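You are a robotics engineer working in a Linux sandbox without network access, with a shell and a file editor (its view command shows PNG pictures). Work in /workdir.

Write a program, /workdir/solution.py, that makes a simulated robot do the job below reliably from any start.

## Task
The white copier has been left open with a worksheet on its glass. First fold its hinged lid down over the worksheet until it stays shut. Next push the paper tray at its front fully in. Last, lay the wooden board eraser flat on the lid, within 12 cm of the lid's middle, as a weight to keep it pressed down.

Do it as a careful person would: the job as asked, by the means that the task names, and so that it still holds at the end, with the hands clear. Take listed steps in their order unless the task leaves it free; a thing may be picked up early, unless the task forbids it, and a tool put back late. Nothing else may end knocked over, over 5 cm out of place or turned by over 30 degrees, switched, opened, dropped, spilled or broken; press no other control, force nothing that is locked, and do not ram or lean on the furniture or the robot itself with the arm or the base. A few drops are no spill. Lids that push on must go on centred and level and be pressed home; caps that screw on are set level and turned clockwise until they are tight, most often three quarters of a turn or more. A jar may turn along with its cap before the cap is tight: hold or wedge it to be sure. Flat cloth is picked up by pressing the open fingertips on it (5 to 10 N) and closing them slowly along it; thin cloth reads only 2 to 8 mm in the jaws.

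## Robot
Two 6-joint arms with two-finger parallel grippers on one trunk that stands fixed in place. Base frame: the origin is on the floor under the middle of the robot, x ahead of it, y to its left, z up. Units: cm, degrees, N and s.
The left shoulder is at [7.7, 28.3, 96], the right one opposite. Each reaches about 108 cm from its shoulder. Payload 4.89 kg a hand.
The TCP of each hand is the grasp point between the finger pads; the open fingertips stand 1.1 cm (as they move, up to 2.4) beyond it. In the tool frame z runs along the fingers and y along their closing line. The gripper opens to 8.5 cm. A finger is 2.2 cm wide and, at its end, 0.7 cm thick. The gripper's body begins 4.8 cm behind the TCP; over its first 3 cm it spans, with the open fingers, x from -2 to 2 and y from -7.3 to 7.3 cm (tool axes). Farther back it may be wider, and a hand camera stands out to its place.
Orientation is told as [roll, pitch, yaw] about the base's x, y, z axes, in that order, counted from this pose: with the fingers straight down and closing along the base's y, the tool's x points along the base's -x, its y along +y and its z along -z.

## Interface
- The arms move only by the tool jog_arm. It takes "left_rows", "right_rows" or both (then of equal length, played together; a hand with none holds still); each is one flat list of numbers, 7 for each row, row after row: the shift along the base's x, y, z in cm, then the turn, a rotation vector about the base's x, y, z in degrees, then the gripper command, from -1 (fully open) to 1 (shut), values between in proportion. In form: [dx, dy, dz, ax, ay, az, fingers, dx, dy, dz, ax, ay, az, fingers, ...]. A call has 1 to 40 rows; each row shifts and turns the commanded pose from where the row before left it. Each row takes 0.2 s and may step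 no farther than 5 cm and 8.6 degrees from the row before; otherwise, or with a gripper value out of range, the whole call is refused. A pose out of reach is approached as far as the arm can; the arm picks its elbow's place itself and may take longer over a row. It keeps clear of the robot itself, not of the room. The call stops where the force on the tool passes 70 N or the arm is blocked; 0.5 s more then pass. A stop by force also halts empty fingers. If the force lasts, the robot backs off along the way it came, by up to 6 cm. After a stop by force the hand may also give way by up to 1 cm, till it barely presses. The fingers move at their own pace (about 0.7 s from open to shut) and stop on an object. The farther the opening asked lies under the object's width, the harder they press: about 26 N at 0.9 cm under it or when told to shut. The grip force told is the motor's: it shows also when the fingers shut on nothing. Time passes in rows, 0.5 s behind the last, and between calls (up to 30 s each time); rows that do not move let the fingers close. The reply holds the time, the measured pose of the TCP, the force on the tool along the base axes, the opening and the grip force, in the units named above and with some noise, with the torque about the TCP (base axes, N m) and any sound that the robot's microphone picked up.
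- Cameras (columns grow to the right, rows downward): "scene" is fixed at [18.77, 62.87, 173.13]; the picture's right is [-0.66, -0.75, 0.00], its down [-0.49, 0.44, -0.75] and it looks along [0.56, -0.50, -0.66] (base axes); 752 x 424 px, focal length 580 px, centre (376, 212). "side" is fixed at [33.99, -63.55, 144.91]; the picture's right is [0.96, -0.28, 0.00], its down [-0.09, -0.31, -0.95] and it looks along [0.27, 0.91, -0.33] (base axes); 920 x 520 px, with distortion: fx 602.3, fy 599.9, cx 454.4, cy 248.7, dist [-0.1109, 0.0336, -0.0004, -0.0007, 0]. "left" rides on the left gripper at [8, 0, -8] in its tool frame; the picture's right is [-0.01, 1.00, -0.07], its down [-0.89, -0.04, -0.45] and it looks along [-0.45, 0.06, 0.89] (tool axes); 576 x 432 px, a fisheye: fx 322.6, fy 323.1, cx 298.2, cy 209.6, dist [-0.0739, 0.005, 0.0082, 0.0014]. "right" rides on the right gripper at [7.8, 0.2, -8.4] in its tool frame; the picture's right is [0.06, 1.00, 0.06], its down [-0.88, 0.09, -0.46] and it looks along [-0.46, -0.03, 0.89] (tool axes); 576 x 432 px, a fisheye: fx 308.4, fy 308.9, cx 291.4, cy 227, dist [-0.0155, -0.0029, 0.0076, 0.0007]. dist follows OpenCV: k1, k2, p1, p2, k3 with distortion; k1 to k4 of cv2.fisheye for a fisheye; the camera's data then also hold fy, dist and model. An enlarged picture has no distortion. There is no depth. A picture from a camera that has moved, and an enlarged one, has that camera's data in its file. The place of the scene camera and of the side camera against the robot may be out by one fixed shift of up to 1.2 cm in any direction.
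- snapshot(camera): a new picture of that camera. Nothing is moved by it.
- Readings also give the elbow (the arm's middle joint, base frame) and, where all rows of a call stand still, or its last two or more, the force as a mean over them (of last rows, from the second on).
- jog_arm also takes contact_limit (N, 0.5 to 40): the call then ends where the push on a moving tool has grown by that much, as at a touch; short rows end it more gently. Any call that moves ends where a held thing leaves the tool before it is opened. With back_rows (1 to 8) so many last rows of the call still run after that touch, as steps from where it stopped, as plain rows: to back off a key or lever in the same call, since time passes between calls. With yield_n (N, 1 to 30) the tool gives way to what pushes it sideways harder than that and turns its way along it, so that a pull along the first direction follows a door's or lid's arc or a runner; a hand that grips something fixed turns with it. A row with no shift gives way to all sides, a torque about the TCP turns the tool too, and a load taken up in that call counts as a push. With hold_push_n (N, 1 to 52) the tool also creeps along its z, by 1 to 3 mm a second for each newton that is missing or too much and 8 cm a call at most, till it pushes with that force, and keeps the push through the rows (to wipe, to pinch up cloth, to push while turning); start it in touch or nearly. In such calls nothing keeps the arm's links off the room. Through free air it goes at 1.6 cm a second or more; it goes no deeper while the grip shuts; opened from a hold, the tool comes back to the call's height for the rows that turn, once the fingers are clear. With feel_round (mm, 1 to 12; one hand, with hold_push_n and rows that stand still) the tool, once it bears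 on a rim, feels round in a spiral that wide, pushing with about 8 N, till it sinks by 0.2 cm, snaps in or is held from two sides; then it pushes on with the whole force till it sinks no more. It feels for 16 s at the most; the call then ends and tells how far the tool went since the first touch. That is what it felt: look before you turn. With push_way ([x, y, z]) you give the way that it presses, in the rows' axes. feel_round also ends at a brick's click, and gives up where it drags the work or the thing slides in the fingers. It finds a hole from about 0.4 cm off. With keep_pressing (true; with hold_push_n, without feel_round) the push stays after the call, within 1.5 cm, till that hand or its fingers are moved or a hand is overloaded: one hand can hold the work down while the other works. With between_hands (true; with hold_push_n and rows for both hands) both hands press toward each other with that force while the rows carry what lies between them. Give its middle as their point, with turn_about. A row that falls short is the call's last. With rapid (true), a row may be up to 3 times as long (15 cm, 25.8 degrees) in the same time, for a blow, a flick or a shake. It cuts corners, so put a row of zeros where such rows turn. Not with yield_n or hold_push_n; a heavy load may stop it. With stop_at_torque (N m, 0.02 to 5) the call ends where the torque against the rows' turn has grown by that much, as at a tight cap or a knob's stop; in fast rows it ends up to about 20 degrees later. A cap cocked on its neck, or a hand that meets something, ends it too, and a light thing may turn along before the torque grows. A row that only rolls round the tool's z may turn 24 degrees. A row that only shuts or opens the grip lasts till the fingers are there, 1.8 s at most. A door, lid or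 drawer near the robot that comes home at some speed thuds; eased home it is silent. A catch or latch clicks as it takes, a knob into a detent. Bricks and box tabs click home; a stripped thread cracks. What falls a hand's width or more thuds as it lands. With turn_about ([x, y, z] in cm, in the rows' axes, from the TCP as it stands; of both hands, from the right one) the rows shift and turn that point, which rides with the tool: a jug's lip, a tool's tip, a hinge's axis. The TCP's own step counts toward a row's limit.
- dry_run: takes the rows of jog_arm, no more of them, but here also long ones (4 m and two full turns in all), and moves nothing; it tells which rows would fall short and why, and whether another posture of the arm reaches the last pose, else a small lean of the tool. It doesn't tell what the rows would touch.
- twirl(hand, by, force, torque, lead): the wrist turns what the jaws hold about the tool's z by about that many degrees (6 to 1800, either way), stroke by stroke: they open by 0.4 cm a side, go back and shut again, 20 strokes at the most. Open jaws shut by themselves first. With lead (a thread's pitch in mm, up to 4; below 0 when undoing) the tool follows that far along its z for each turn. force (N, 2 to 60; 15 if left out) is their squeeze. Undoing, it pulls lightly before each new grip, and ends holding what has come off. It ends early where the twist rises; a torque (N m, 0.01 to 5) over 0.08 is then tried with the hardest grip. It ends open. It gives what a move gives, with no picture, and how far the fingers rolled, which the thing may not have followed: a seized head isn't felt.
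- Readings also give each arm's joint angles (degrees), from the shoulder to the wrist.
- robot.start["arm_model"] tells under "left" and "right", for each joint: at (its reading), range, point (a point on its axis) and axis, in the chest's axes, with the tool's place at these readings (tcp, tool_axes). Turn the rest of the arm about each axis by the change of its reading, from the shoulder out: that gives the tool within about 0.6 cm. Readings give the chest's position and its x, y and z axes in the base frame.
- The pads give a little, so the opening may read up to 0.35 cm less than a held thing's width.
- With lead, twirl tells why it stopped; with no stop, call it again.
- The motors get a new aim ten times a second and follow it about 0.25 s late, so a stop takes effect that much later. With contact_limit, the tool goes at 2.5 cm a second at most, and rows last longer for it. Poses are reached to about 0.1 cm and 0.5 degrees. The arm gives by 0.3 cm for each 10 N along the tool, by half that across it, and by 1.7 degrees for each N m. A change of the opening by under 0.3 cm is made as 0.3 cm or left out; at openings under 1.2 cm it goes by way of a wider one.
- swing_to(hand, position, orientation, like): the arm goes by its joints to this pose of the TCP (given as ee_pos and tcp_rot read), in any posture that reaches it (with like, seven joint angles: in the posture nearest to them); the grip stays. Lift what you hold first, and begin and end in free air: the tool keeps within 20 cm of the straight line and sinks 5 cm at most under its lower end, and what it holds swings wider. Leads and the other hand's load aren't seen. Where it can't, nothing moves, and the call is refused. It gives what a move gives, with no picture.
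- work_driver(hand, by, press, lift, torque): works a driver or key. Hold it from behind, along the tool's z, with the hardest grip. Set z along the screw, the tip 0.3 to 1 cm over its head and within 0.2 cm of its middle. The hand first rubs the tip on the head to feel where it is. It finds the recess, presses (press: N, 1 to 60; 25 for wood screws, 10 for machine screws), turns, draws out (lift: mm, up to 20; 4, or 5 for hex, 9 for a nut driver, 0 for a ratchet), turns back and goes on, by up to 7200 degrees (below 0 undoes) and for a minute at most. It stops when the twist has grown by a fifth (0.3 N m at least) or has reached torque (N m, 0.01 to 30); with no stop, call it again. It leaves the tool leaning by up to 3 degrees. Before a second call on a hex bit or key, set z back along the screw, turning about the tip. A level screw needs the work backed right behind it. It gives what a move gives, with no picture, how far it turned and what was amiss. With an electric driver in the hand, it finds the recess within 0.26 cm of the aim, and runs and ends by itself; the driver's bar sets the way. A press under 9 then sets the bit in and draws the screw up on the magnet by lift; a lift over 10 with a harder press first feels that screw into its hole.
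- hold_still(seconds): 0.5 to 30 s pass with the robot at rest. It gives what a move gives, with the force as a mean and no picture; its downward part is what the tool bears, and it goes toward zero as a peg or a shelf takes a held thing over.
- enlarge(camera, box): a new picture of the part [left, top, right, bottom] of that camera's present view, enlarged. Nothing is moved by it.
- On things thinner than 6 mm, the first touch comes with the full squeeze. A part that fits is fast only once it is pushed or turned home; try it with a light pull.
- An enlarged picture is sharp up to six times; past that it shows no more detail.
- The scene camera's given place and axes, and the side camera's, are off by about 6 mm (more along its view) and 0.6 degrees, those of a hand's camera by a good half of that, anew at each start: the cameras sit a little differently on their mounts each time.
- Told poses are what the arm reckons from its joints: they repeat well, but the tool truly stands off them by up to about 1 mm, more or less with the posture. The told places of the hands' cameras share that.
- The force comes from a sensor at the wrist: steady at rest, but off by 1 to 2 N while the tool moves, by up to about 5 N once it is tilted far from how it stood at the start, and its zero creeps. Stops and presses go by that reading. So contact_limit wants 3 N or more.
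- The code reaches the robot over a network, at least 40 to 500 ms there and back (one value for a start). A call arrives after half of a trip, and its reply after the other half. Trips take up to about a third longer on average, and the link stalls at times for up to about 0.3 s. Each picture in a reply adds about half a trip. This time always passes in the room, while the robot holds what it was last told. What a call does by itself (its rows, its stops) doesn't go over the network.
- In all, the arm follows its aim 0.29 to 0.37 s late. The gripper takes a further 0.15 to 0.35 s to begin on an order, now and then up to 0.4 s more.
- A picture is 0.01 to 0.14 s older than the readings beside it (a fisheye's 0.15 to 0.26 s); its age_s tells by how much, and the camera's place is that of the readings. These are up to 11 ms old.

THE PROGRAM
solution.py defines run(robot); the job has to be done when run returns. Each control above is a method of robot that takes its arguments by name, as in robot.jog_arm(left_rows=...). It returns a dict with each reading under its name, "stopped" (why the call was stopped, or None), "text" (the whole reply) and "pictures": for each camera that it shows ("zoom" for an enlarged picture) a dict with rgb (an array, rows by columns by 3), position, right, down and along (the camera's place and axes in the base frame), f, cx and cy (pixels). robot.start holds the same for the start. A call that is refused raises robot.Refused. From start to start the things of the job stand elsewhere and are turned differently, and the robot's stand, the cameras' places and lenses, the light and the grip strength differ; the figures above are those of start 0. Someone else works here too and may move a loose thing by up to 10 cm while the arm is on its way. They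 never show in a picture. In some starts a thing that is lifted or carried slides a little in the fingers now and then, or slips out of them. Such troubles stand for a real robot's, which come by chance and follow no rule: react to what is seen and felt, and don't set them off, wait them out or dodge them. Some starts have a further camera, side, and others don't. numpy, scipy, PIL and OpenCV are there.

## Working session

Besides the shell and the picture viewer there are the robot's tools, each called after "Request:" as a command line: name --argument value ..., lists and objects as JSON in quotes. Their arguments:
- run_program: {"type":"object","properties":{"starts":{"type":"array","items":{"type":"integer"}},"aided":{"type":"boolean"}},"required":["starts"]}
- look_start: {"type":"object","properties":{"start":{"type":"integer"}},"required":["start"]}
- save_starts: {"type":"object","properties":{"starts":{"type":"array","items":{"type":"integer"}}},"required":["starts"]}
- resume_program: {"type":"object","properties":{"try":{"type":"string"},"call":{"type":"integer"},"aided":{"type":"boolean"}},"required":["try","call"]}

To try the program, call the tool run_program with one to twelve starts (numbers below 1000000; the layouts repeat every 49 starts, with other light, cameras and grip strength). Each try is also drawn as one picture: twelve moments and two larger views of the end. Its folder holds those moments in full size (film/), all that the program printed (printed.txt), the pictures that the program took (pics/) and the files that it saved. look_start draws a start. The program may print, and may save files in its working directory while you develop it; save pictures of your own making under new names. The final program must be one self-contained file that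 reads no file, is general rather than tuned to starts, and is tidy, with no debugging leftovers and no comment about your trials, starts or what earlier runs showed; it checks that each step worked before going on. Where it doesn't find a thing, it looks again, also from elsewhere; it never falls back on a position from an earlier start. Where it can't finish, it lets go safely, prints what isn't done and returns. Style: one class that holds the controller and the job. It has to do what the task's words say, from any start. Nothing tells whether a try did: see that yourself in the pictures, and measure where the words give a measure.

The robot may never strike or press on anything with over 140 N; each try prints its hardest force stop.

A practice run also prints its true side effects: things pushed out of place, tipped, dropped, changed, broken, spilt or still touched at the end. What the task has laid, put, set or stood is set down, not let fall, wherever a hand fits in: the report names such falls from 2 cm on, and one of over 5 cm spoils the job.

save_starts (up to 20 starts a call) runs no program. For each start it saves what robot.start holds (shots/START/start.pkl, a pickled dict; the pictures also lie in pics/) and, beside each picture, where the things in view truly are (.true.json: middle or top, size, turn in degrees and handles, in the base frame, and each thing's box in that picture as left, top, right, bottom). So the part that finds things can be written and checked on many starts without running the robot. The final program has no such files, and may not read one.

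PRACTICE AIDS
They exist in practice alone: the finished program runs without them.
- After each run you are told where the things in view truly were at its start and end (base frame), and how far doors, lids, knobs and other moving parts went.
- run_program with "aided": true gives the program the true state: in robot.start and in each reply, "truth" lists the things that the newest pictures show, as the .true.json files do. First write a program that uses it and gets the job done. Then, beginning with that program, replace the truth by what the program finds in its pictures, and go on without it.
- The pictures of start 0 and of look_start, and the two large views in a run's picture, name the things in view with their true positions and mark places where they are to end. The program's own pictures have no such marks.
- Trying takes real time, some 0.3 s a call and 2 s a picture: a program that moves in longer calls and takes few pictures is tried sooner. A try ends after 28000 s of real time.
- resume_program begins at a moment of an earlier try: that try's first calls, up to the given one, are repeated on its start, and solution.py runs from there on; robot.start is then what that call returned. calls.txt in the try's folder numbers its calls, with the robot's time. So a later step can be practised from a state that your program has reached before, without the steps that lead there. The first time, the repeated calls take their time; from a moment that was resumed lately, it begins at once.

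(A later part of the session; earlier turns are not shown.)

```bash
cd /workdir && ls && wc -l parts/* && cat parts/00_head.py parts/10_camera.py
```

```text
aided_tail.py
base.py
dev.py
fitpush.py
g1.py
g2.py
g3.py
g4.py
g5.py
g6.py
g7.py
g8.py
kin.py
lib.py
mont.py
p1.py
p2.py
p3.py
parts
pics
probe_tail.py
runs
shots
sim.py
solution.py
start0
summ.py
t.py
v
  121 parts/00_head.py
  111 parts/10_camera.py
  131 parts/15_copier_sight.py
   86 parts/20_eraser_sight.py
  131 parts/30_arm.py
  199 parts/40_motion.py
   68 parts/45_view.py
   62 parts/50_copier_steps.py
  141 parts/60_grasp.py
  149 parts/70_eraser_steps.py
   42 parts/80_job.py
 1241 total
"""Shut the copier's lid, push its paper tray in and lay the board eraser on the lid.

The copier is found in the pictures, and all planning is done in its own frame: the origin is on
the lid's hinge, x runs from the copier's front to its back, y to the left and z up (cm, degrees).
"""
import itertools
from types import SimpleNamespace

import cv2
import numpy as np
from scipy.ndimage import gaussian_filter1d, map_coordinates
from scipy.optimize import least_squares, minimize
from scipy.spatial.transform import Rotation

X, Y, Z = np.eye(3)
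HANDS = ("right", "left")
FINGERS_DOWN = np.diag([-1.0, 1.0, -1.0])

# The arms and their grippers.
UPPER_ARM, FOREARM, WRIST_ASIDE, WRIST_AHEAD, TOOL_LENGTH = 42.5, 39.2, 13.4, 10.0, 24.2
JOINTS_LOW = np.array([-160.0, -50.0, 16.0, -55.0, 35.0, -170.0])
JOINTS_HIGH = np.array([160.0, 105.0, 146.0, 260.0, 135.0, 170.0])
CM_PER_DEGREE = np.array([1.2, 1.2, 0.9, 0.45, 0.4, 0.15])
ARM_BALLS = 25  # so many balls outline an arm without its hand
WIDE_OPEN = 8.5
HALF_FINGER = 1.1
TIP_RADIUS = 1.2  # of the two fingertips, shut
NUDGE_HOVER = 4.0
LEAST_ROOM = 0.45
SEAT_ERROR = np.array([0.3, 0.3, 0.5, 0.006, 0.006, 0.006])  # of a camera on its mount, in cm and radians

# The copier's build.
BODY = (-28.5, 0.9, -21.5, 21.5, -12.2, -2.45)  # boxes are: x from, to, y from, to, z from, to
LID = (-28.5, 0.0, -21.5, 13.5, -1.8, 0.0)
OUTPUT_SHELF = (-36.0, -28.0, -13.0, 13.0, -9.3, -8.6)
GLASS = (-23.95, -1.1, -19.45, 10.95, -2.3, -2.3)
COPY_KEY, KEY_RADIUS = np.array([-22.5, 17.2, -1.95]), 1.45
CORNER_RADIUS = 0.6
LID_LENGTH, LID_THICKNESS, LID_SIDES = 28.6, 1.8, (-21.5, 13.5)
LID_HALF_OPEN = 45.0
LID_MIDDLE = np.array([-14.4, -4.0, 0.0])
TRAY = (-34.0, -16.0, -12.6, 12.6, -12.0, -9.6)
TRAY_HANDLE = np.array([-35.5, 0.0, -10.3])
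SHELF_Z = -12.2
SHELF = (-27.0, 2.5, -33.7, 45.0, -14.0, SHELF_Z)
STRIP = (-27.0, 2.5, -33.7, -21.5)  # the free shelf top to the right of the copier
STRIP_SIGHT = np.array([-16.0, -23.5, -8.8])  # who sees this point sees all that lies there

# What stands round it.
COPIER_BOX = (-28.7, 1.0, -21.5, 21.5, -40.0, 0.0)
ROOM = np.array([
    COPIER_BOX,
    OUTPUT_SHELF,
    (-29.5, 9.0, -33.7, 45.0, -200.0, -13.7),      # shelf, lowered to let the fingertips near
    (-29.0, 9.0, 23.0, 200.0, -200.0, 6.0),        # things on the left
    (3.0, 90.0, -200.0, 200.0, -200.0, 200.0),     # back wall
    (-0.5, 9.0, -34.0, -25.0, -20.0, 4.5),         # plug
    (-1.5, 9.0, 42.0, 200.0, 14.0, 200.0),         # picture on the back wall
    (-57.5, 90.0, -200.0, -43.1, -200.0, 200.0),   # side wall
    (-42.3, -6.2, -60.0, -40.4, 26.4, 200.0),      # pictures on the side wall
    (-34.0, -15.0, -60.0, -34.5, -200.0, -12.5),   # bag
    (-74.0, 0.0, -200.0, -49.0, -200.0, 200.0),    # window bay
    (-92.0, 0.0, -200.0, -62.0, -200.0, 200.0),
    (-200.0, 0.0, -200.0, -80.0, -200.0, 200.0),
])
TRUNK = np.array([(-16.0, 19.0, -58.0, 58.0, 0.0, 82.0), (-16.0, -2.0, -6.0, 6.0, 0.0, 190.0)])

# The eraser: a wooden block on a felt pad.
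ERASER = np.array([11.0, 4.6, 3.4])
WOOD, EDGE_RADIUS = (-5.5, 5.5, -2.3, 2.3, -0.5, 1.7), 0.5
LYING = np.array([3, 3, 0.05, 0.002, 0.002, 0.6])  # how free its pose is as it lies, in cm and radians
GRIPPED = np.array([1.5, 0.5, 1.0, 0.12, 0.2, 0.04])  # and between the fingers
DRAG_RADIUS = 4.8  # how far from its middle the friction under it acts


class CopierJob:
    """The controller of both arms and the job that they do."""

    def __init__(self, robot):
        self.robot = robot
        self.reading = robot.start
        self.origin, self.axes = np.zeros(3), np.eye(3)
        chest = np.array(robot.start["chest position"])
        self.base = {h: chest + robot.start["arm_model"][h]["point"][0] for h in HANDS}
        self.opening = {h: min(robot.start[h + "_opening"], WIDE_OPEN) for h in HANDS}
        self.asked = dict(self.opening)
        self.mount = {}
        for hand in HANDS:
            picture, (place, turn) = robot.start["pictures"][hand], self.pose(hand)
            self.mount[hand] = ((picture["position"] - place) @ turn, picture["along"] @ turn)
        self.camera_error = {name: np.zeros(6) for name in robot.start["pictures"]}
        self.home = {h: self.joints(h) for h in HANDS}
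        self.lid_angle, self.tray_out = LID_HALF_OPEN, 0.0
        self.eraser = self.felt_height = self.strip = None
        self.held, self.loose, self.views, self.surveyed = {}, [], [], set()
        self.working = HANDS[0]
        self.random = np.random.default_rng(0)

    # ---------------------------------------------------------------- geometry

    @staticmethod
    def turn(axes, degrees):
        """Rotation matrices for turns about the named fixed axes, in their order."""
        return Rotation.from_euler(axes, degrees, degrees=True).as_matrix()

    @staticmethod
    def grid(*values):
        """All combinations of the values, one in each row."""
        return np.array(list(itertools.product(*values)), float)

    @staticmethod
    def box_distance(points, boxes):
        """The signed distance from each point to the nearest of the boxes."""
        x, y, z = np.moveaxis(points, -1, 0).astype(np.float32, order="C")
        nearest = np.full(x.shape, np.inf, np.float32)
        for x0, x1, y0, y1, z0, z1 in np.asarray(boxes, np.float32):
            out = [np.maximum(lo - v, v - hi) for v, lo, hi in ((x, x0, x1), (y, y0, y1), (z, z0, z1))]
            inside = np.minimum(np.maximum(np.maximum(out[0], out[1]), out[2]), 0)
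            nearest = np.minimum(nearest, np.sqrt(sum(np.maximum(o, 0) ** 2 for o in out)) + inside)
        return nearest.astype(float)

    @staticmethod
    def hidden(points, eyes, boxes):
        """Whether any of the boxes stands between each point and its eye."""
        way = eyes - points + 1e-9
        covered = np.zeros(way.shape[:-1], bool)
        for box in np.asarray(boxes):
            one, two = (box[::2] - points) / way, (box[1::2] - points) / way
            covered |= np.maximum(np.minimum(one, two).max(-1), 0) < np.minimum(np.maximum(one, two).min(-1), 1)
        return covered

    @staticmethod
    def outline(box, radius, eye, spacing):
        """Points on the outline of a box with rounded edges as the eye sees it, and the ways out there."""
        middle, half = np.mean(np.reshape(box, (3, 2)), 1), np.diff(box)[::2] / 2 - radius
        points, ways = [], []
        for axis, one, two in itertools.product(range(3), (-1, 1), (-1, 1)):
            run, sides = np.roll(X, axis), np.roll((0, one, two), axis)
            marks = np.linspace(-half[axis], half[axis], 2 * int(2 * half[axis] / spacing) + 3)[1::2]
            edge = middle + sides * half + np.outer(marks, run)
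            out = np.cross(edge - eye, run)
            out *= (np.sign(out @ sides) / np.linalg.norm(out, axis=1))[:, None]
            on_outline = (out * sides >= 0).all(1)
            points.append((edge + radius * out)[on_outline])
            ways.append(out[on_outline])
        return np.concatenate(points), np.concatenate(ways)

    @staticmethod
    def solve(rows, misses, spreads, prior_misses, prior_spreads):
        """The step that best explains the misses, with little heed of those that disagree with the rest."""
        step = np.zeros(len(prior_spreads))
        for tolerance in (8, 4, 2, 1, 1):
            weights = 1 / (spreads ** 2 + ((misses - rows @ step) / tolerance) ** 2) * spreads
            weighted = rows * weights[:, None] ** 2
            step = np.linalg.solve(weighted.T @ rows + np.diag(prior_spreads ** -2.0),
                                   weighted.T @ misses + prior_misses / prior_spreads ** 2)
        return step

    # ---------------------------------------------------------------- pictures

    def look(self, camera):
        return self.view(camera, self.robot.snapshot(camera=camera)["pictures"][camera])

    def look_round(self):
        return [self.look(camera) for camera in self.camera_error]

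    def view(self, camera, picture):
        """A picture, with the state of things as it was taken and a mask of what the robot leaves free."""
        view = dict(picture, camera=camera, lid_angle=self.lid_angle, colours=picture["rgb"].astype(np.float32))
        free = np.zeros(picture["rgb"].shape[:2], np.uint8)
        free[3:-3, 3:-3] = 1
        if camera in HANDS:
            rows, columns = np.indices(free.shape)
            free[np.hypot(columns - view["cx"], rows - view["cy"]) > 0.97 * view["f"]] = 0
        lens, axes = self.eye(view)
        for hand in HANDS:
            place, turn = self.pose(hand)
            centres, radii = self.bulk(hand, self.joints(hand))
            balls = self.finger_balls(self.opening[hand])
            centres = np.vstack([np.delete(centres[0], -2, 0), place + balls[:, :3] @ turn.T])
            radii = np.append(np.delete(radii, -2), balls[:, 3])
            distances = np.linalg.norm(centres - lens, axis=1)
            ahead = ((centres - lens) @ axes[2] > 0.4 * distances) & (distances > radii + 1)
            sizes = view["f"] * radii[ahead] / np.sqrt(distances[ahead] ** 2 - radii[ahead] ** 2)
            for pixel, size in zip(self.project(view, centres[ahead]), sizes):
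                cv2.circle(free, np.clip(pixel, -9999, 9999).astype(int).tolist(), int(size) + 2, 0, -1)
        return dict(view, free=free)

    def eye(self, view):
        """The camera's place and its axes (rows: right, down, along), corrected by what is known of its seat."""
        axes, error = np.array([view["right"], view["down"], view["along"]]), self.camera_error[view["camera"]]
        return ((view["position"] + error[:3] @ axes - self.origin) @ self.axes,
                Rotation.from_rotvec(-error[3:]).as_matrix() @ axes @ self.axes)

    def project(self, view, points):
        """Where points show in a picture, as column and row."""
        lens, axes = self.eye(view)
        x, y, z = np.moveaxis((points - lens) @ axes.T, -1, 0)
        if view.get("model") == "fisheye":
            radius = np.hypot(x, y) + 1e-9
            angle = np.minimum(np.arctan2(radius, z), 1.3)
            scale = angle * np.polyval([*view["dist"][::-1], 1], angle ** 2) / radius
            x, y = x * scale, y * scale
        else:
            depth = np.maximum(z, 0.75 * np.hypot(x, y) + 1e-9)
            x, y = x / depth, y / depth
            k1, k2, p1, p2, k3 = view.get("dist", np.zeros(5))
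            square = x * x + y * y
            scale = np.polyval([k3, k2, k1, 1], square) + 2 * (p1 * y + p2 * x)
            x, y = x * scale + p2 * square, y * scale + p1 * square
        return np.stack([view["f"] * x + view["cx"], view.get("fy", view["f"]) * y + view["cy"]], -1) - 0.5

    def sample(self, view, image, points):
        """The image's values where the points show, and which of them lie in the picture's free part."""
        pixels = np.moveaxis(self.project(view, points), -1, 0)[::-1]
        return map_coordinates(image, pixels, order=1), map_coordinates(view["free"], pixels, order=0) > 0

    def profiles(self, view, image, points, ways, reach):
        """Values across edges, four to a pixel; which edges are in free view; the size of a pixel there."""
        pixel = np.linalg.norm(points - self.eye(view)[0], axis=-1) / view["f"]
        marks = np.arange(-reach, reach + 0.1, 0.25)[:, None]
        values, free = self.sample(view, image, points[..., None, :] + marks * (pixel[..., None] * ways)[..., None, :])
        return values, free.all(-1), pixel

    def edges(self, view, image, points, ways, reach):
        """How far out from each point the image falls off, whether it clearly does, and a pixel's size there."""
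        values, free, pixel = self.profiles(view, image, points, ways, reach + 3)
        steepest = gaussian_filter1d(values, 3, order=1)[:, 12:-12].argmin(1)
        inside, outside = (values[np.arange(len(values)), steepest + offset] for offset in (0, 24))
        clear = free & (outside < 0.7 * inside - 12) & (steepest > 0) & (steepest < 8 * reach)
        return (steepest / 4 - reach) * pixel, clear, pixel
```

```bash
cd /workdir && cat parts/15_copier_sight.py parts/20_eraser_sight.py
```

```text
    # ---------------------------------------------------------------- seeing the copier

    def spot_copier(self, views):
        """Set the frame roughly, by the pattern of the open copier's top: dark glass, white deck, green key."""
        self.origin, self.axes = np.zeros(3), np.eye(3)
        yaws, patterns = np.arange(-90, 91, 4), []
        for yaw in yaws:
            spots = self.grid(range(-36, 37), range(-36, 37), [0]).reshape(73, 73, 3) @ self.turn("z", yaw) + LID_MIDDLE
            glass, deck = (self.box_distance(spots, [(*box[:4], -99, 99)]) for box in (GLASS, BODY))
            key = np.linalg.norm((spots - COPY_KEY)[..., :2], axis=-1)
            parts = [(glass > 0.5) & (deck < 0) & (key > 2), (glass < 0) & ((glass > -1) | (spots[..., 0] > -6)),
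                     (deck > 0.5) & (deck < 3) & (abs(spots[..., 0] + 18) < 10), key < 2, (key > 3) & (key < 4.5)]
            white, dark, beside, green, plain = (part / part.sum() for part in parts)
            patterns.append(np.dstack([white - 0.7 * dark - 0.3 * beside, 0.5 * (green - plain)]).astype(np.float32))
        images = []
        for view in views:
            colours = view["colours"] / np.percentile(view["colours"][::4, ::4], 90, axis=(0, 1))
            red, green, blue = np.moveaxis(colours, -1, 0)
            images.append((np.clip(2.5 * colours.min(-1) - 0.9, -0.5, 0.5),
                           np.clip(4 * (green - np.maximum(red, blue)) / (green + 0.2), 0, 1)))
        floor, found = self.grid(range(0, 170), range(-130, 131), [0]).reshape(170, -1, 3), []
        for height in np.arange(76, 108, 2):
            plane = np.zeros((*floor.shape[:2], 2), np.float32)
            for (view, pair), layer in itertools.product(zip(views, images), range(2)):
                plane[..., layer] += np.multiply(*self.sample(view, pair[layer], floor + height * Z))
            for yaw, pattern in zip(yaws, patterns):
                _, score, _, (column, row) = cv2.minMaxLoc(cv2.matchTemplate(plane, pattern, cv2.TM_CCORR))
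                found.append((score, yaw, floor[row + 36, column + 36] + (height - GLASS[5]) * Z))
        _, yaw, middle = max(found, key=lambda option: option[0])
        self.axes = self.turn("z", yaw)
        self.origin = middle - self.axes @ LID_MIDDLE

    def behind_lid(self, view, points):
        hinge = self.turn("y", view["lid_angle"])
        return self.hidden(points @ hinge, self.eye(view)[0] @ hinge, [LID])

    def copier_edges(self, view):
        """Points at which the copier's white gives way to something darker, and the ways across there."""
        lens = self.eye(view)[0]
        round_key = self.turn("z", np.arange(0, 360, 24)[:, None]) @ X
        points, ways = [COPY_KEY + KEY_RADIUS * round_key], [-round_key]
        if view["lid_angle"]:
            corners = self.grid(GLASS[:2], GLASS[2:4], GLASS[5:])[[0, 2, 3, 1]]
            for start, end in zip(corners, np.roll(corners, -1, 0)):
                points.append(np.linspace(start, end, 20)[1:-1])
                ways.append(np.tile(np.cross(Z, end - start), (18, 1)))
        points, ways = np.concatenate(points), np.concatenate(ways)
        ways = np.cross(np.cross(Z, ways), lens - points)
        ways /= np.linalg.norm(ways, axis=1, keepdims=True)
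        shown = ~self.behind_lid(view, points) & (lens[2] > 4)
        points, ways = points[shown], ways[shown]
        solids = {BODY} if view["lid_angle"] else {BODY, LID}
        for solid in solids:
            rim, out = self.outline(solid, CORNER_RADIUS, lens, 2.5 if view["lid_angle"] else 1.2)
            bare = ~self.hidden(2 * rim - lens, lens, [*solids - {solid}, OUTPUT_SHELF])
            bare &= (rim[:, 0] < -3) & (rim[:, 2] > SHELF_Z + 1) & (np.linalg.norm(rim - lens, axis=1) > 8)
            if view["lid_angle"]:
                bare &= ~self.behind_lid(view, rim)
            points, ways = np.vstack([points, rim[bare]]), np.vstack([ways, out[bare]])
        return points, ways

    def fit_copier(self, views=(), reaches=(6, 3)):
        """Adjust the frame and the cameras' seats to the copier's edges in all views kept so far.

        Returns the share of the expected edge points that are found where the fit has them.
        """
        self.views += views
        cameras = list(self.camera_error)
        spreads = np.concatenate([[3, 3, 3 if self.felt_height is None else 0.05, 0.1],
                                  *(SEAT_ERROR * (0.55 if camera in HANDS else 1.5) for camera in cameras)])
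        for reach in reaches:
            rows, misses, pixels, expected = [], [], [], 20
            for view in self.views:
                (points, ways), (lens, axes) = self.copier_edges(view), self.eye(view)
                miss, clear, pixel = self.edges(view, view["colours"].min(-1), points, ways, reach)
                row = np.zeros((len(points), len(spreads)))
                row[:, :4] = np.column_stack([ways, np.cross(points, ways)[:, 2]])
                first = 4 + 6 * cameras.index(view["camera"])
                row[:, first:first + 6] = -np.hstack([ways @ axes.T, np.cross(points - lens, ways) @ axes.T])
                expected += self.sample(view, view["free"], points)[1].sum()
                rows.append(row[clear])
                misses.append(miss[clear])
                pixels.append(pixel[clear])
            rows, misses, pixels = map(np.concatenate, (rows, misses, pixels))
            lower = 0 if self.felt_height is None else self.origin[2] - self.felt_height
            step = self.solve(rows, misses, np.hypot(pixels, 0.12),
                              -np.concatenate([[0, 0, lower, 0], *self.camera_error.values()]), spreads)
            self.origin = self.origin + self.axes @ step[:3]
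            self.axes = self.axes @ self.turn("z", np.degrees(step[3]))
            for camera, change in zip(cameras, step[4:].reshape(-1, 6)):
                self.camera_error[camera] += change
        return (abs(misses - rows @ step) < 1.5 * pixels + 0.1).sum() / expected

    def balanced(self, view):
        """The picture's colours as shares of the copier's white."""
        spots = np.vstack([self.grid(range(-26, 0, 4), range(-20, 21, 4), [-1]),
                           self.grid(range(-26, 0, 2), BODY[2:3], (-2, -4, -6))])
        columns, rows = self.project(view, spots)[self.sample(view, view["free"], spots)[1]].T.astype(int)
        colours = view["colours"][rows, columns] if len(rows) > 8 else view["colours"][::9, ::9].reshape(-1, 3)
        pale = colours.min(1)
        return view["colours"] / np.maximum(colours[pale >= np.percentile(pale, 75)].mean(0), 30)

    def see_lid(self, views):
        """The angle at which the lid's outline shows best, with nothing dark inside it."""
        angles = np.arange(0, 84, 1.5)
        scores, face = np.zeros(len(angles)), self.grid(range(-27, -4, 2), range(-20, 13, 3), [-1])
        for view in views:
            pale = self.balanced(view).min(-1)
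            for index, hinge in enumerate(self.turn("y", angles[:, None])):
                rim, out = self.outline(LID, CORNER_RADIUS, self.eye(view)[0] @ hinge, 1.0)
                values, free, _ = self.profiles(view, pale, rim @ hinge.T, out @ hinge.T, 4.5)
                slopes = gaussian_filter1d(gaussian_filter1d(np.log(values + 0.1), 3, order=1), 1.5, axis=0)
                scores[index] += (np.tanh(abs(slopes[free & (rim[:, 0] < -10), 12:-12]).max(1) / 0.012) - 0.4).sum()
                values, free = self.sample(view, pale, face @ hinge.T)
                scores[index] -= (free & (values < 0.3)).sum()
        self.dbg = angles, np.array(scores)
        return angles[scores.argmax()]

    def see_tray(self, views):
        """How far out the tray stands: as far as it is white along the way of its handle."""
        slides = np.arange(0, 24, 0.2)
        points = TRAY_HANDLE - self.grid(slides, range(-3, 4), [0]).reshape(len(slides), -1, 3)
        votes = np.zeros(len(slides))
        for view in views:
            colours = self.balanced(view)
            values, free = self.sample(view, 2 * colours.min(-1) - colours.max(-1), points)
            free &= ~self.hidden(points, self.eye(view)[0], np.array([BODY, OUTPUT_SHELF]) + (-0.5, 0.5) * 3)
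            votes += (np.clip(6 * (values - 0.45), -1, 1) * (free & ~self.behind_lid(view, points))).sum(1)
        self.dbg = slides, np.cumsum(votes)
        return slides[np.cumsum(votes).argmax()]

    # ---------------------------------------------------------------- seeing the eraser

    def warmth(self, view):
        """An image in which wood is bright, and both the black shelf and the white copier are dark."""
        if "warmth" not in view:
            red, _, blue = np.moveaxis(cv2.GaussianBlur(self.balanced(view), (0, 0), 0.6), -1, 0)
            view["warmth"] = 255 * (red - blue) / (red + 0.25)
        return view["warmth"]

    def spot_eraser(self, views):
        """The likeliest poses of the eraser on the shelf and on the lid."""
        floor = self.grid(np.arange(-38, 12, 0.4), np.arange(-44, 54, 0.4), [0]).reshape(125, -1, 3)
        patch = self.grid(range(-19, 20), range(-19, 20), [0]).reshape(39, 39, 3) * 0.4
        guesses = []
        for support in (SHELF, LID):
            top, plane, found = floor + (support[5] + ERASER[2]) * Z, 0, []
            for view in views:
                lens = self.eye(view)[0]
                values, free = self.sample(view, self.warmth(view), top)
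                behind = top + (top - lens) * (ERASER[2] + 0.1) / (lens[2] - top[..., 2:])
                free &= ~self.hidden(top, lens, [BODY, LID]) & (self.box_distance(behind, [support]) < 0)
                plane = plane + np.float32(np.clip(values / 60, 0, 1) - 0.5) * free
            for heading in self.turn("z", np.arange(0, 180, 5)[:, None]):
                beyond = self.box_distance(patch @ heading, [WOOD])
                pattern = np.float32(beyond < 0) - np.float32(0.6) * ((beyond > 0) & (beyond < 1.5))
                _, score, _, (column, row) = cv2.minMaxLoc(cv2.matchTemplate(plane, pattern, cv2.TM_CCORR))
                found.append((score, top[row + 19, column + 19] - ERASER[2] / 2 * Z, heading))
            guesses.append(max(found, key=lambda option: option[0])[1:])
        return guesses

    def fit_eraser(self, views, eraser, spreads=LYING, reaches=(1.2, 0.8, 0.4, 0.2)):
        """Adjust a pose of the eraser to the outline of its wood.

        Returns the pose, how many points of the outline are shown, the share of them that agrees, and
        the backing: how many hold the pose in the direction in which it is least certain.
        """
        (middle, axes), moved = eraser, np.zeros(6)
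        for reach in reaches:
            rows, misses, pixels, expected = [], [], [], 0
            for view in views:
                lens = self.eye(view)[0]
                rim, out = self.outline(WOOD, EDGE_RADIUS, (lens - middle) @ axes, 0.5)
                points, ways = middle + rim @ axes.T, out @ axes.T
                span = int(reach * view["f"] / np.linalg.norm(lens - middle)) + 2
                miss, clear, pixel = self.edges(view, self.warmth(view), points, ways, span)
                values, shown, _ = self.profiles(view, self.warmth(view), points, ways, span + 3)
                shown &= ~self.hidden(points + 0.3 * ways, lens, [BODY, LID])
                expected += (shown & (clear | (values[:, -1] < 40))).sum()
                rows.append(np.hstack([out, np.cross(rim, out)])[clear & shown])
                misses.append(miss[clear & shown])
                pixels.append(pixel[clear & shown])
            rows, misses, pixels = map(np.concatenate, (rows, misses, pixels))
            step = self.solve(rows, misses, np.hypot(pixels, 0.12), -moved, spreads)
            middle, axes, moved = middle + axes @ step[:3], axes @ Rotation.from_rotvec(step[3:]).as_matrix(), moved + step
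        agreeing = rows[abs(misses - rows @ step) < pixels + 0.15, :2]
        return SimpleNamespace(pose=(middle, axes), shown=expected, share=len(agreeing) / (expected + 2),
                               backing=np.linalg.eigvalsh(agreeing.T @ agreeing)[0])

    def see_eraser(self, views, trusted=False):
        """Note where the views show the eraser. A trusted pose is kept unless they speak against it."""
        fits = [self.fit_eraser(views, guess) for guess in [self.eraser, *self.spot_eraser(views)] if guess]
        sure = [fit for fit in fits if fit.share > 0.58 and fit.backing > 2.5]
        if sure:
            self.note_eraser(max(sure, key=lambda fit: fit.share ** 2 * fit.shown).pose)
        elif not trusted or (fits[0].shown > 10 and fits[0].share < 0.4):
            self.note_eraser(None)

    def note_eraser(self, eraser):
        """Remember where the eraser lies, so that the arms go round it."""
        self.eraser, self.loose = eraser, []
        if eraser is not None:
            half = abs(eraser[1]) @ ERASER / 2
            self.loose = [np.column_stack([eraser[0] - half, eraser[0] + half]).ravel()]

    def see_held(self, hand):
        """Check how the eraser sits in the fingers: it may have slid or swung between them."""
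        views, (place, turn), (middle, axes) = [self.look(hand)], self.pose(hand), self.held[hand]
        if self.fit_eraser(views, (place + turn @ middle, turn @ axes), GRIPPED / 15).share > 0.65:
            return
        pads = (self.finger_reach(self.opening[hand]) - 1.5) * Z
        fits = [self.fit_eraser(views, (place + turn @ (pads + swing @ (middle - pads)), turn @ swing @ axes), GRIPPED)
                for swing in self.turn("y", np.arange(-60, 61, 15)[:, None])]
        best = max(fits, key=lambda fit: fit.share ** 2 * fit.shown - self.apart(fit.pose, fits[4].pose))
        if best.share > 0.6:
            self.held[hand] = (best.pose[0] - place) @ turn, turn.T @ best.pose[1]
```

```bash
cd /workdir && cat parts/30_arm.py parts/40_motion.py
```

```text
    # ---------------------------------------------------------------- the arms' model

    def pose(self, hand):
        """The TCP's measured place and axes."""
        place = (np.array(self.reading[hand + "_ee_pos"]) - self.origin) @ self.axes
        return place, self.axes.T @ self.turn("xyz", self.reading[hand + "_tcp_rot"]) @ FINGERS_DOWN

    def joints(self, hand):
        return np.delete(np.array(self.reading[hand + "_joint angles"], float), 2)

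    def force(self, hand):
        return np.array(self.reading[hand + "_ft_force"]) @ self.axes

    def forward(self, hand, joints):
        """For rows of joint angles: the TCP's places and axes, and balls that fill the arm."""
        side = 1 if hand == "right" else -1
        pan, lift, bend, nod, swing, roll = np.radians(np.atleast_2d(joints)).T[..., None]
        out = (np.cos(pan) * X + side * np.sin(pan) * Y) @ self.axes
        inward = side * np.cross(Z, out)
        base = (self.base[hand] - self.origin) @ self.axes
        upper = UPPER_ARM * (np.sin(lift) * out + np.cos(lift) * Z)
        fore = FOREARM * (np.sin(lift + bend) * out + np.cos(lift + bend) * Z)
        ahead = np.cos(nod - lift - bend) * out + np.sin(nod - lift - bend) * Z
        z = np.cos(swing) * inward + side * np.sin(swing) * np.cross(inward, ahead)
        x = -np.cos(roll) * ahead - side * np.sin(roll) * np.cross(z, ahead)
        elbow, wrist = base + upper, base + upper + fore
        centre = wrist + WRIST_ASIDE * inward + WRIST_AHEAD * ahead
        balls = [(base + 13.8 * inward + t * upper, 7.0) for t in (0, 0.25, 0.5, 0.75, 1)]
        balls += [(elbow + 1.5 * inward + 0.06 * fore, 7.7)]
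        balls += [(elbow + 0.7 * inward + t * fore, 5.0) for t in np.linspace(0.2, 0.9, 8)]
        balls += [(wrist - 1.7 * inward - 0.17 * fore, 5.0), (wrist - 0.3 * inward + 0.02 * fore, 5.2)]
        balls += [(wrist + t * inward, 5.2) for t in (5, 10, 14.5)]
        balls += [(centre - t * ahead, 5.2) for t in (5, -1)]
        balls += [(centre + t * z, radius) for t, radius in ((-1.5, 5.2), (3, 5.2), (8, 4.6), (11.5, 4.0))]
        return (centre + TOOL_LENGTH * z, np.stack([x, np.cross(z, x), z], -1),
                np.stack([b[0] for b in balls], 1), np.array([b[1] for b in balls]))

    def inverse(self, hand, places, turns):
        """Joint angles (elbow up) for poses of the TCP, and which of them the arm can take."""
        side = 1 if hand == "right" else -1
        places = np.atleast_2d(places)
        turns = self.axes @ np.broadcast_to(turns, (len(places), 3, 3))
        x, z = turns[..., 0], turns[..., 2]
        centre = places @ self.axes.T + self.origin - self.base[hand] - TOOL_LENGTH * z
        aside = WRIST_ASIDE / np.hypot(centre[:, 0], centre[:, 1])
        pan = side * np.arctan2(centre[:, 1], centre[:, 0]) - np.arcsin(np.minimum(aside, 1))
        out = np.outer(np.cos(pan), X) + np.outer(side * np.sin(pan), Y)
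        inward = side * np.cross(Z, out)
        ahead = side * np.cross(z, inward)
        ahead /= np.linalg.norm(ahead, axis=1, keepdims=True) + 1e-9
        wrist = centre - WRIST_AHEAD * ahead
        far, high = (wrist * out).sum(1), wrist[:, 2]
        cosine = (far ** 2 + high ** 2 - UPPER_ARM ** 2 - FOREARM ** 2) / (2 * UPPER_ARM * FOREARM)
        bend = np.arccos(np.clip(cosine, -1, 1))
        lift = np.arctan2(far, high) - np.arctan2(FOREARM * np.sin(bend), UPPER_ARM + FOREARM * np.cos(bend))
        nod = lift + bend + np.arctan2(ahead[:, 2], (ahead * out).sum(1))
        swing = np.arccos(np.clip((z * inward).sum(1), -1, 1))
        roll = side * np.arctan2((np.cross(x, ahead) * z).sum(1), -(x * ahead).sum(1))
        joints = np.degrees(np.stack([pan, lift, bend, nod, swing, roll], 1))
        return joints, (aside < 0.6) & np.all((joints > JOINTS_LOW) & (joints < JOINTS_HIGH), 1)

    @staticmethod
    def finger_reach(opening):
        """How far the fingertips stand beyond the TCP."""
        return np.sqrt(5.75 ** 2 - (opening / 2 - 0.57) ** 2) - 3.3

    def linkage(self, opening):
        """Points (y, z in the tool frame) along the outer link of a finger."""
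        swung = np.arccos((opening / 2 - 0.57) / 5.75) - 1.002
        knuckle = 3.06 + 3.18 * np.cos(swung), -8.35 + 3.18 * np.sin(swung)
        return np.linspace((opening / 2 + 2.55, self.finger_reach(opening) - 5.1), knuckle, 5)

    def finger_balls(self, opening):
        """Balls (x, y, z, radius in the tool frame) that amply cover the fingers in a picture."""
        half, tip, link = opening / 2, self.finger_reach(opening), self.linkage(opening)
        root = half + 0.75, tip - 4.45
        spine = np.vstack([np.linspace((half + 0.35, tip - 0.3), root, 7), np.linspace(root, (1.3, -7.5), 7), link,
                           np.linspace((0, -7), link[-1], 5), np.linspace(root, link[2], 4)])
        return np.array([(x, side * y, z, 0.8) for y, z in spine for x in (-0.8, 0.1, 0.95) for side in (-1, 1)])

    def hand_balls(self, hand, opening):
        """Balls (x, y, z, radius in the tool frame) that outline the gripper and what it holds."""
        half, tip = opening / 2, self.finger_reach(opening)
        quarter = [(HALF_FINGER, half + 0.75, tip, 0), (0.6, half + 1.0, tip - 1.3, 0.45),
                   (0.7, half + 1.1, tip - 3.3, 0.5), (1.1, half + 0.75, tip - 4.45, 0.6),
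                   (0, 1.2, -6.6, 2.0), (0.8, 2.0, -8.8, 2.3)]
        quarter += [(0.85, y, z, 0.62) for y, z in self.linkage(opening)]
        balls = [(a * x, b * y, z, r) for x, y, z, r in quarter for a in (-1, 1) for b in (-1, 1)]
        lens, along = self.mount[hand]
        balls += [(*(lens - 1.9 * along), 2.1), (5.8, 0, -11.2, 1.3)]
        balls += [(-4.15, y, z, 1.3) for y in (-1.4, 1.4) for z in (-9.0, -11.6)]
        if hand in self.held:
            middle, axes = self.held[hand]
            outline = self.grid((-1, -0.5, 0, 0.5, 1), (-1, 1), (-1, 1)) * ERASER / 2
            balls += [(*point, 0) for point in middle + outline @ axes.T]
        return np.array(balls)

    def bulk(self, hand, joints):
        """A coarse set of balls for a whole arm with its hand."""
        place, turn, centres, radii = self.forward(hand, joints)
        ends = [place + turn @ point for point in ((0, 0, -4), self.mount[hand][0])]
        return np.concatenate([centres, np.stack(ends, 1)], 1), np.append(radii, (7.5, 3.5))

    def gaps(self, hand, joints, opening=None, other=None):
        """The free space round each ball of the arm; other is the other arm's bulk, if it counts."""
        place, turn, centres, radii = self.forward(hand, joints)
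        balls = self.hand_balls(hand, self.opening[hand] if opening is None else opening)
        centres = np.concatenate([centres, place[:, None] + balls[:, :3] @ turn.transpose(0, 2, 1)], 1)
        tray = (TRAY_HANDLE[0] - self.tray_out, -28, -13, 13, SHELF_Z, -9.8)
        gaps = np.minimum(self.box_distance(centres, [*ROOM, tray, *([] if other is None else self.loose)]),
                          self.box_distance(centres @ self.axes.T + self.origin, TRUNK))
        if self.lid_angle:
            lid = (-LID_LENGTH - 1.5, 0, *LID_SIDES, -LID_THICKNESS - 0.5, 0.5)
            gaps = np.minimum(gaps, self.box_distance(centres @ self.turn("y", self.lid_angle), [lid]))
        gaps -= np.append(radii, balls[:, 3])
        if other is None:
            return gaps
        (own, own_radii), (theirs, their_radii) = self.bulk(hand, joints), other
        flat = theirs.reshape(-1, 3)
        squares = (own ** 2).sum(-1)[..., None] + (flat ** 2).sum(-1) - 2 * own @ flat.T
        apart = (np.sqrt(np.maximum(squares, 0)) - np.tile(their_radii, len(theirs))).min(-1)
        return np.concatenate([gaps, apart - own_radii - 3.0], 1)

    def room_at(self, hand, places, turns, opening=None):
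        """The least free space round the arm at each pose; far below zero where it can't reach."""
        joints, possible = self.inverse(hand, places, turns)
        room = np.full(len(joints), -99.0)
        if possible.any():
            room[possible] = self.gaps(hand, joints[possible], opening).min(1)
        return room

    # ---------------------------------------------------------------- planning and moving

    @staticmethod
    def other(hand):
        return "left" if hand == "right" else "right"

    @staticmethod
    def resample(path, spacing):
        """The path through joint space in even steps; the spacing may differ from leg to leg."""
        legs = np.linalg.norm(np.diff(path, axis=0) * CM_PER_DEGREE, axis=1)
        along = np.append(0, np.cumsum(legs / spacing + 1e-9))
        marks = np.linspace(0, along[-1], int(np.ceil(along[-1])) + 2)
        return np.stack([np.interp(marks, along, angles) for angles in np.transpose(path)], 1)

    def relax(self, hand, path, other, berth):
        """Bend a path, with its ends fixed, till it keeps the berth from all things where it can."""
        first = path * CM_PER_DEGREE
        tangent = first[2:] - first[:-2]
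        tangent /= np.linalg.norm(tangent, axis=1, keepdims=True) + 1e-9
        probes = np.vstack([np.zeros(6), 0.02 * np.eye(6)])

        def across(vectors):
            return vectors - tangent * (vectors * tangent).sum(1, keepdims=True)

        def crowding(joints):
            gaps = self.gaps(hand, joints, other=other)
            least = gaps.min(1)
            least -= 0.15 * np.log(np.exp((least[:, None] - gaps) / 0.15).sum(1))
            beyond = np.maximum(JOINTS_LOW - joints, 0) + np.maximum(joints - JOINTS_HIGH, 0)
            return (4 * np.maximum(2 - least, 0) ** 2 + 0.08 * np.maximum(berth - least, 0) ** 2
                    + (beyond ** 2).sum(1))

        def cost(values):
            shift = across(values.reshape(-1, 6))
            tried = (first[1:-1] + shift)[:, None] + probes
            crowd = crowding(tried.reshape(-1, 6) / CM_PER_DEGREE).reshape(-1, 7)
            steps = np.diff(np.pad(shift, ((1, 1), (0, 0))), axis=0)
            slope = (crowd[:, 1:] - crowd[:, :1]) / 0.02 - np.diff(steps, axis=0) + 0.01 * shift
            return crowd[:, 0].sum() + 0.5 * (steps ** 2).sum() + 0.005 * (shift ** 2).sum(), across(slope).ravel()

        found = minimize(cost, np.zeros(tangent.size), jac=True, method="L-BFGS-B", options={"maxfun": 50})
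        return (first + np.pad(across(found.x.reshape(-1, 6)), ((1, 1), (0, 0)))) / CM_PER_DEGREE

    def gate(self, hand, joints):
        """For a hand down beside the copier, the postures that lead it up and out over the lid."""
        place, turn = (value[0] for value in self.forward(hand, joints)[:2])
        if place[1] > LID_SIDES[0] or place[0] < -36 or place[2] > 12:
            return []
        way, possible = self.inverse(hand, [(*place[:2], max(place[2], 4)), (place[0] - 3, -18, 10)], turn)
        return list(way[possible])

    def plan(self, hand, goal, vias=None, berth=8.0):
        """A clear path of joint angles from where the arm is to the goal."""
        start = self.joints(hand)
        other = self.bulk(self.other(hand), self.joints(self.other(hand)))
        enough = min(self.gaps(hand, [start, goal], other=other).min(), 1.8) - 0.3
        out, back = self.gate(hand, start), self.gate(hand, goal)[::-1]
        detours = ([start, *out][-1] + [*back, goal][0]) / 2 + self.random.normal((0, -25, 10, -15, 0, 0), 12, (7, 6))
        routes = [[], *[out + back] * bool(out or back),
                  *([*out, detour, *back] for detour in np.clip(detours, JOINTS_LOW, JOINTS_HIGH))]
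        tried = []
        for route in routes[bool(out) != bool(back):] if vias is None else [vias]:
            path = self.relax(hand, self.resample([start, *route, goal], 3.0), other, berth)
            tried.append((self.gaps(hand, self.resample(path, 0.7), other=other).min(), path))
            if tried[-1][0] >= enough:
                break
        room, path = max(tried, key=lambda option: option[0])
        if room < min(enough, 0.25):
            raise RuntimeError(f"the {hand} arm has no clear way")
        return path

    def rows(self, hand, places, turns):
        """The rows that take the hand from where it is through the poses."""
        place, turn = self.pose(hand)
        turns = np.concatenate([[turn], np.broadcast_to(turns, (len(places), 3, 3))])
        shifts = np.diff(np.vstack([place, places]), axis=0)
        spins = Rotation.from_matrix(turns[1:] @ turns[:-1].transpose(0, 2, 1)).as_rotvec(degrees=True)
        grip = np.full(len(places), 1 - 2 * self.asked[hand] / WIDE_OPEN)
        return {hand + "_rows": np.column_stack([shifts @ self.axes.T, spins @ self.axes.T, grip]).ravel().tolist()}

    def jog(self, hand, places, turns, check=False, **options):
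        """Go through the poses, a row for each. Returns why the arm was stopped, or None."""
        turns = np.broadcast_to(turns, (len(places), 3, 3))
        for part in np.array_split(np.arange(len(places)), -(-len(places) // 40)):
            rows = self.rows(hand, places[part], turns[part])
            if check and "fall short" in self.robot.dry_run(**rows)["text"]:
                return "the pose is out of reach"
            self.reading = self.robot.jog_arm(**rows, **options)
            self.opening[hand] = float(np.clip(self.reading[hand + "_opening"], 0, WIDE_OPEN))
            if self.reading["stopped"]:
                return self.reading["stopped"]
        return None

    def follow(self, hand, path, limit=None):
        """Follow a path of joint angles; the less room there is, the slower, and feeling for a touch."""
        fine = self.resample(path, 0.5)
        places, turns = self.forward(hand, fine)[:2]
        legs = np.linalg.norm(np.diff(fine, axis=0) * CM_PER_DEGREE, axis=1) + 1e-6
        spins = np.degrees(Rotation.from_matrix(turns[1:] @ turns[:-1].transpose(0, 2, 1)).magnitude())
        travel = np.max([np.linalg.norm(np.diff(places, axis=0), axis=1), spins / 2.1, legs / 1.6], 0)
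        pace = np.clip(0.45 * self.gaps(hand, fine).min(1)[1:], 0.5, 3.2)
        joints = self.resample(fine, pace * legs / travel)[1:]
        tight = (np.convolve(self.gaps(hand, joints).min(1) < 2.5, np.ones(3))[1:-1] > 0) | bool(limit)
        for part in np.split(np.arange(len(joints)), np.flatnonzero(np.diff(tight)) + 1):
            options = {"contact_limit": limit or 15} if tight[part[0]] else {}
            stopped = self.jog(hand, *self.forward(hand, joints[part])[:2], check=True, **options)
            if stopped:
                return stopped
        return None

    def go(self, hand, goal):
        """Take the arm to a posture through free air."""
        stopped = self.follow(hand, self.plan(hand, goal))
        if stopped or np.linalg.norm(self.pose(hand)[0] - self.forward(hand, goal)[0][0]) > 1.5:
            raise RuntimeError(f"the {hand} arm did not arrive ({stopped})")

    def between(self, start, end, count):
        """So many poses on the straight way from one pose to another, without the first."""
        share = np.arange(1, count + 1)[:, None] / count
        spin = Rotation.from_matrix(end[1] @ start[1].T).as_rotvec()
        return start[0] + share * (end[0] - start[0]), Rotation.from_rotvec(share * spin).as_matrix() @ start[1]

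    def line(self, hand, place, turn=None, step=0.8, **options):
        """Move straight to a pose, by step cm a row. Returns why the arm was stopped, or None."""
        start = self.pose(hand)
        turn = start[1] if turn is None else turn
        spin = np.degrees(Rotation.from_matrix(turn @ start[1].T).magnitude())
        count = int(max(np.linalg.norm(place - start[0]), spin / 2.5) / step) + 1
        return self.jog(hand, *self.between(start, (place, turn), count), **options)

    def shift(self, hand, by, **options):
        return self.line(hand, self.pose(hand)[0] + by, **options)

    def set_jaws(self, hand, opening, rows=1):
        """Ask for an opening, reached evenly over so many rows, and wait for the fingers."""
        if abs(opening - self.asked[hand]) < 0.05:
            return
        ramp = np.append(np.linspace(self.opening[hand], opening, rows + 1)[1:], [opening] * 3)
        self.asked[hand] = opening
        flat = np.column_stack([np.zeros((len(ramp), 6)), 1 - 2 * ramp / WIDE_OPEN]).ravel().tolist()
        self.reading = self.robot.jog_arm(**{hand + "_rows": flat})
        self.opening[hand] = float(np.clip(self.reading[hand + "_opening"], 0, WIDE_OPEN))

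    def make_way(self, hand, postures):
        """Park the other arm where it is well clear of these postures of the working one."""
        idle = self.other(hand)
        needed, now = self.bulk(hand, postures), self.joints(idle)
        room_only = self.gaps(idle, now).shape[1]
        if self.gaps(idle, now, other=needed)[:, room_only:].min() > 7:
            return
        spots = np.array([(pan, lift, bend, lift + bend, 90, np.clip(now[5], -60, 60)) for pan, lift, bend
                          in self.grid(np.arange(-90, 51, 10), (-28, -15), (70, 90, 110))])
        both = self.bulk(hand, np.vstack([postures, self.joints(hand)]))
        merit = np.minimum(self.gaps(idle, spots, other=both).min(1), 14)
        merit -= 0.02 * np.linalg.norm((spots - now) * CM_PER_DEGREE, axis=1)
        self.go(idle, spots[merit.argmax()])

    def fingertip(self, turns, toward, opening=0.0):
        """From the TCP to the part of the fingertips that leads in a direction."""
        lead = np.clip(12 * (toward @ turns), -1, 1) * (HALF_FINGER, 0 if opening else 0.7, 0)
        return np.einsum("...ij,...j->...i", turns, lead + self.finger_reach(opening) * Z)

    def best_stroke(self, tips, turns, drawbacks, toward, least):
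        """Of strokes (rows of fingertip places and tool axes) the roomiest: its hand and postures."""
        turns = np.broadcast_to(turns, (*tips.shape, 3)).reshape(-1, 3, 3)
        places = tips.reshape(-1, 3) - self.fingertip(turns, toward)
        options = []
        for hand in HANDS:
            joints, possible = self.inverse(hand, places, turns)
            possible = possible.reshape(len(tips), -1).all(1)
            for path, drawback in zip(joints.reshape(len(tips), -1, 6)[possible], drawbacks[possible]):
                gaps = self.gaps(hand, path, 0.0)
                slack = np.minimum(path - JOINTS_LOW, JOINTS_HIGH - path).min()
                merit = 3 * min(gaps.min(), 1.1) + 0.3 * min(gaps[:, :ARM_BALLS].min(), 7) + 0.06 * min(slack, 12)
                if gaps.min() > least:
                    options.append((merit - drawback + 0.3 * (hand == "right"), hand, path))
        if not options:
            raise RuntimeError("neither arm reaches there")
        return max(options, key=lambda option: option[0])[1:]

    def begin_stroke(self, hand, path):
        self.make_way(hand, path)
        self.set_jaws(hand, 0.0)
        self.go(hand, path[0])

    def press_home(self, hand, way, home):
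        """Press along a way till it gives no more; returns how far short of home the tip stands."""
        def short():
            place, turn = self.pose(hand)
            return home - (place + self.fingertip(turn, way)) @ way

        self.shift(hand, (short() + 2.2) * way, step=0.15, contact_limit=12)
        for limit in (20, 30, 40):
            before = short()
            self.shift(hand, (max(before, 0) + 0.2 + limit / 25) * way, step=0.15, contact_limit=limit)
            if short() < -0.8 or (short() < 0.6 and before - short() < 0.15):
                break
        return short()
```

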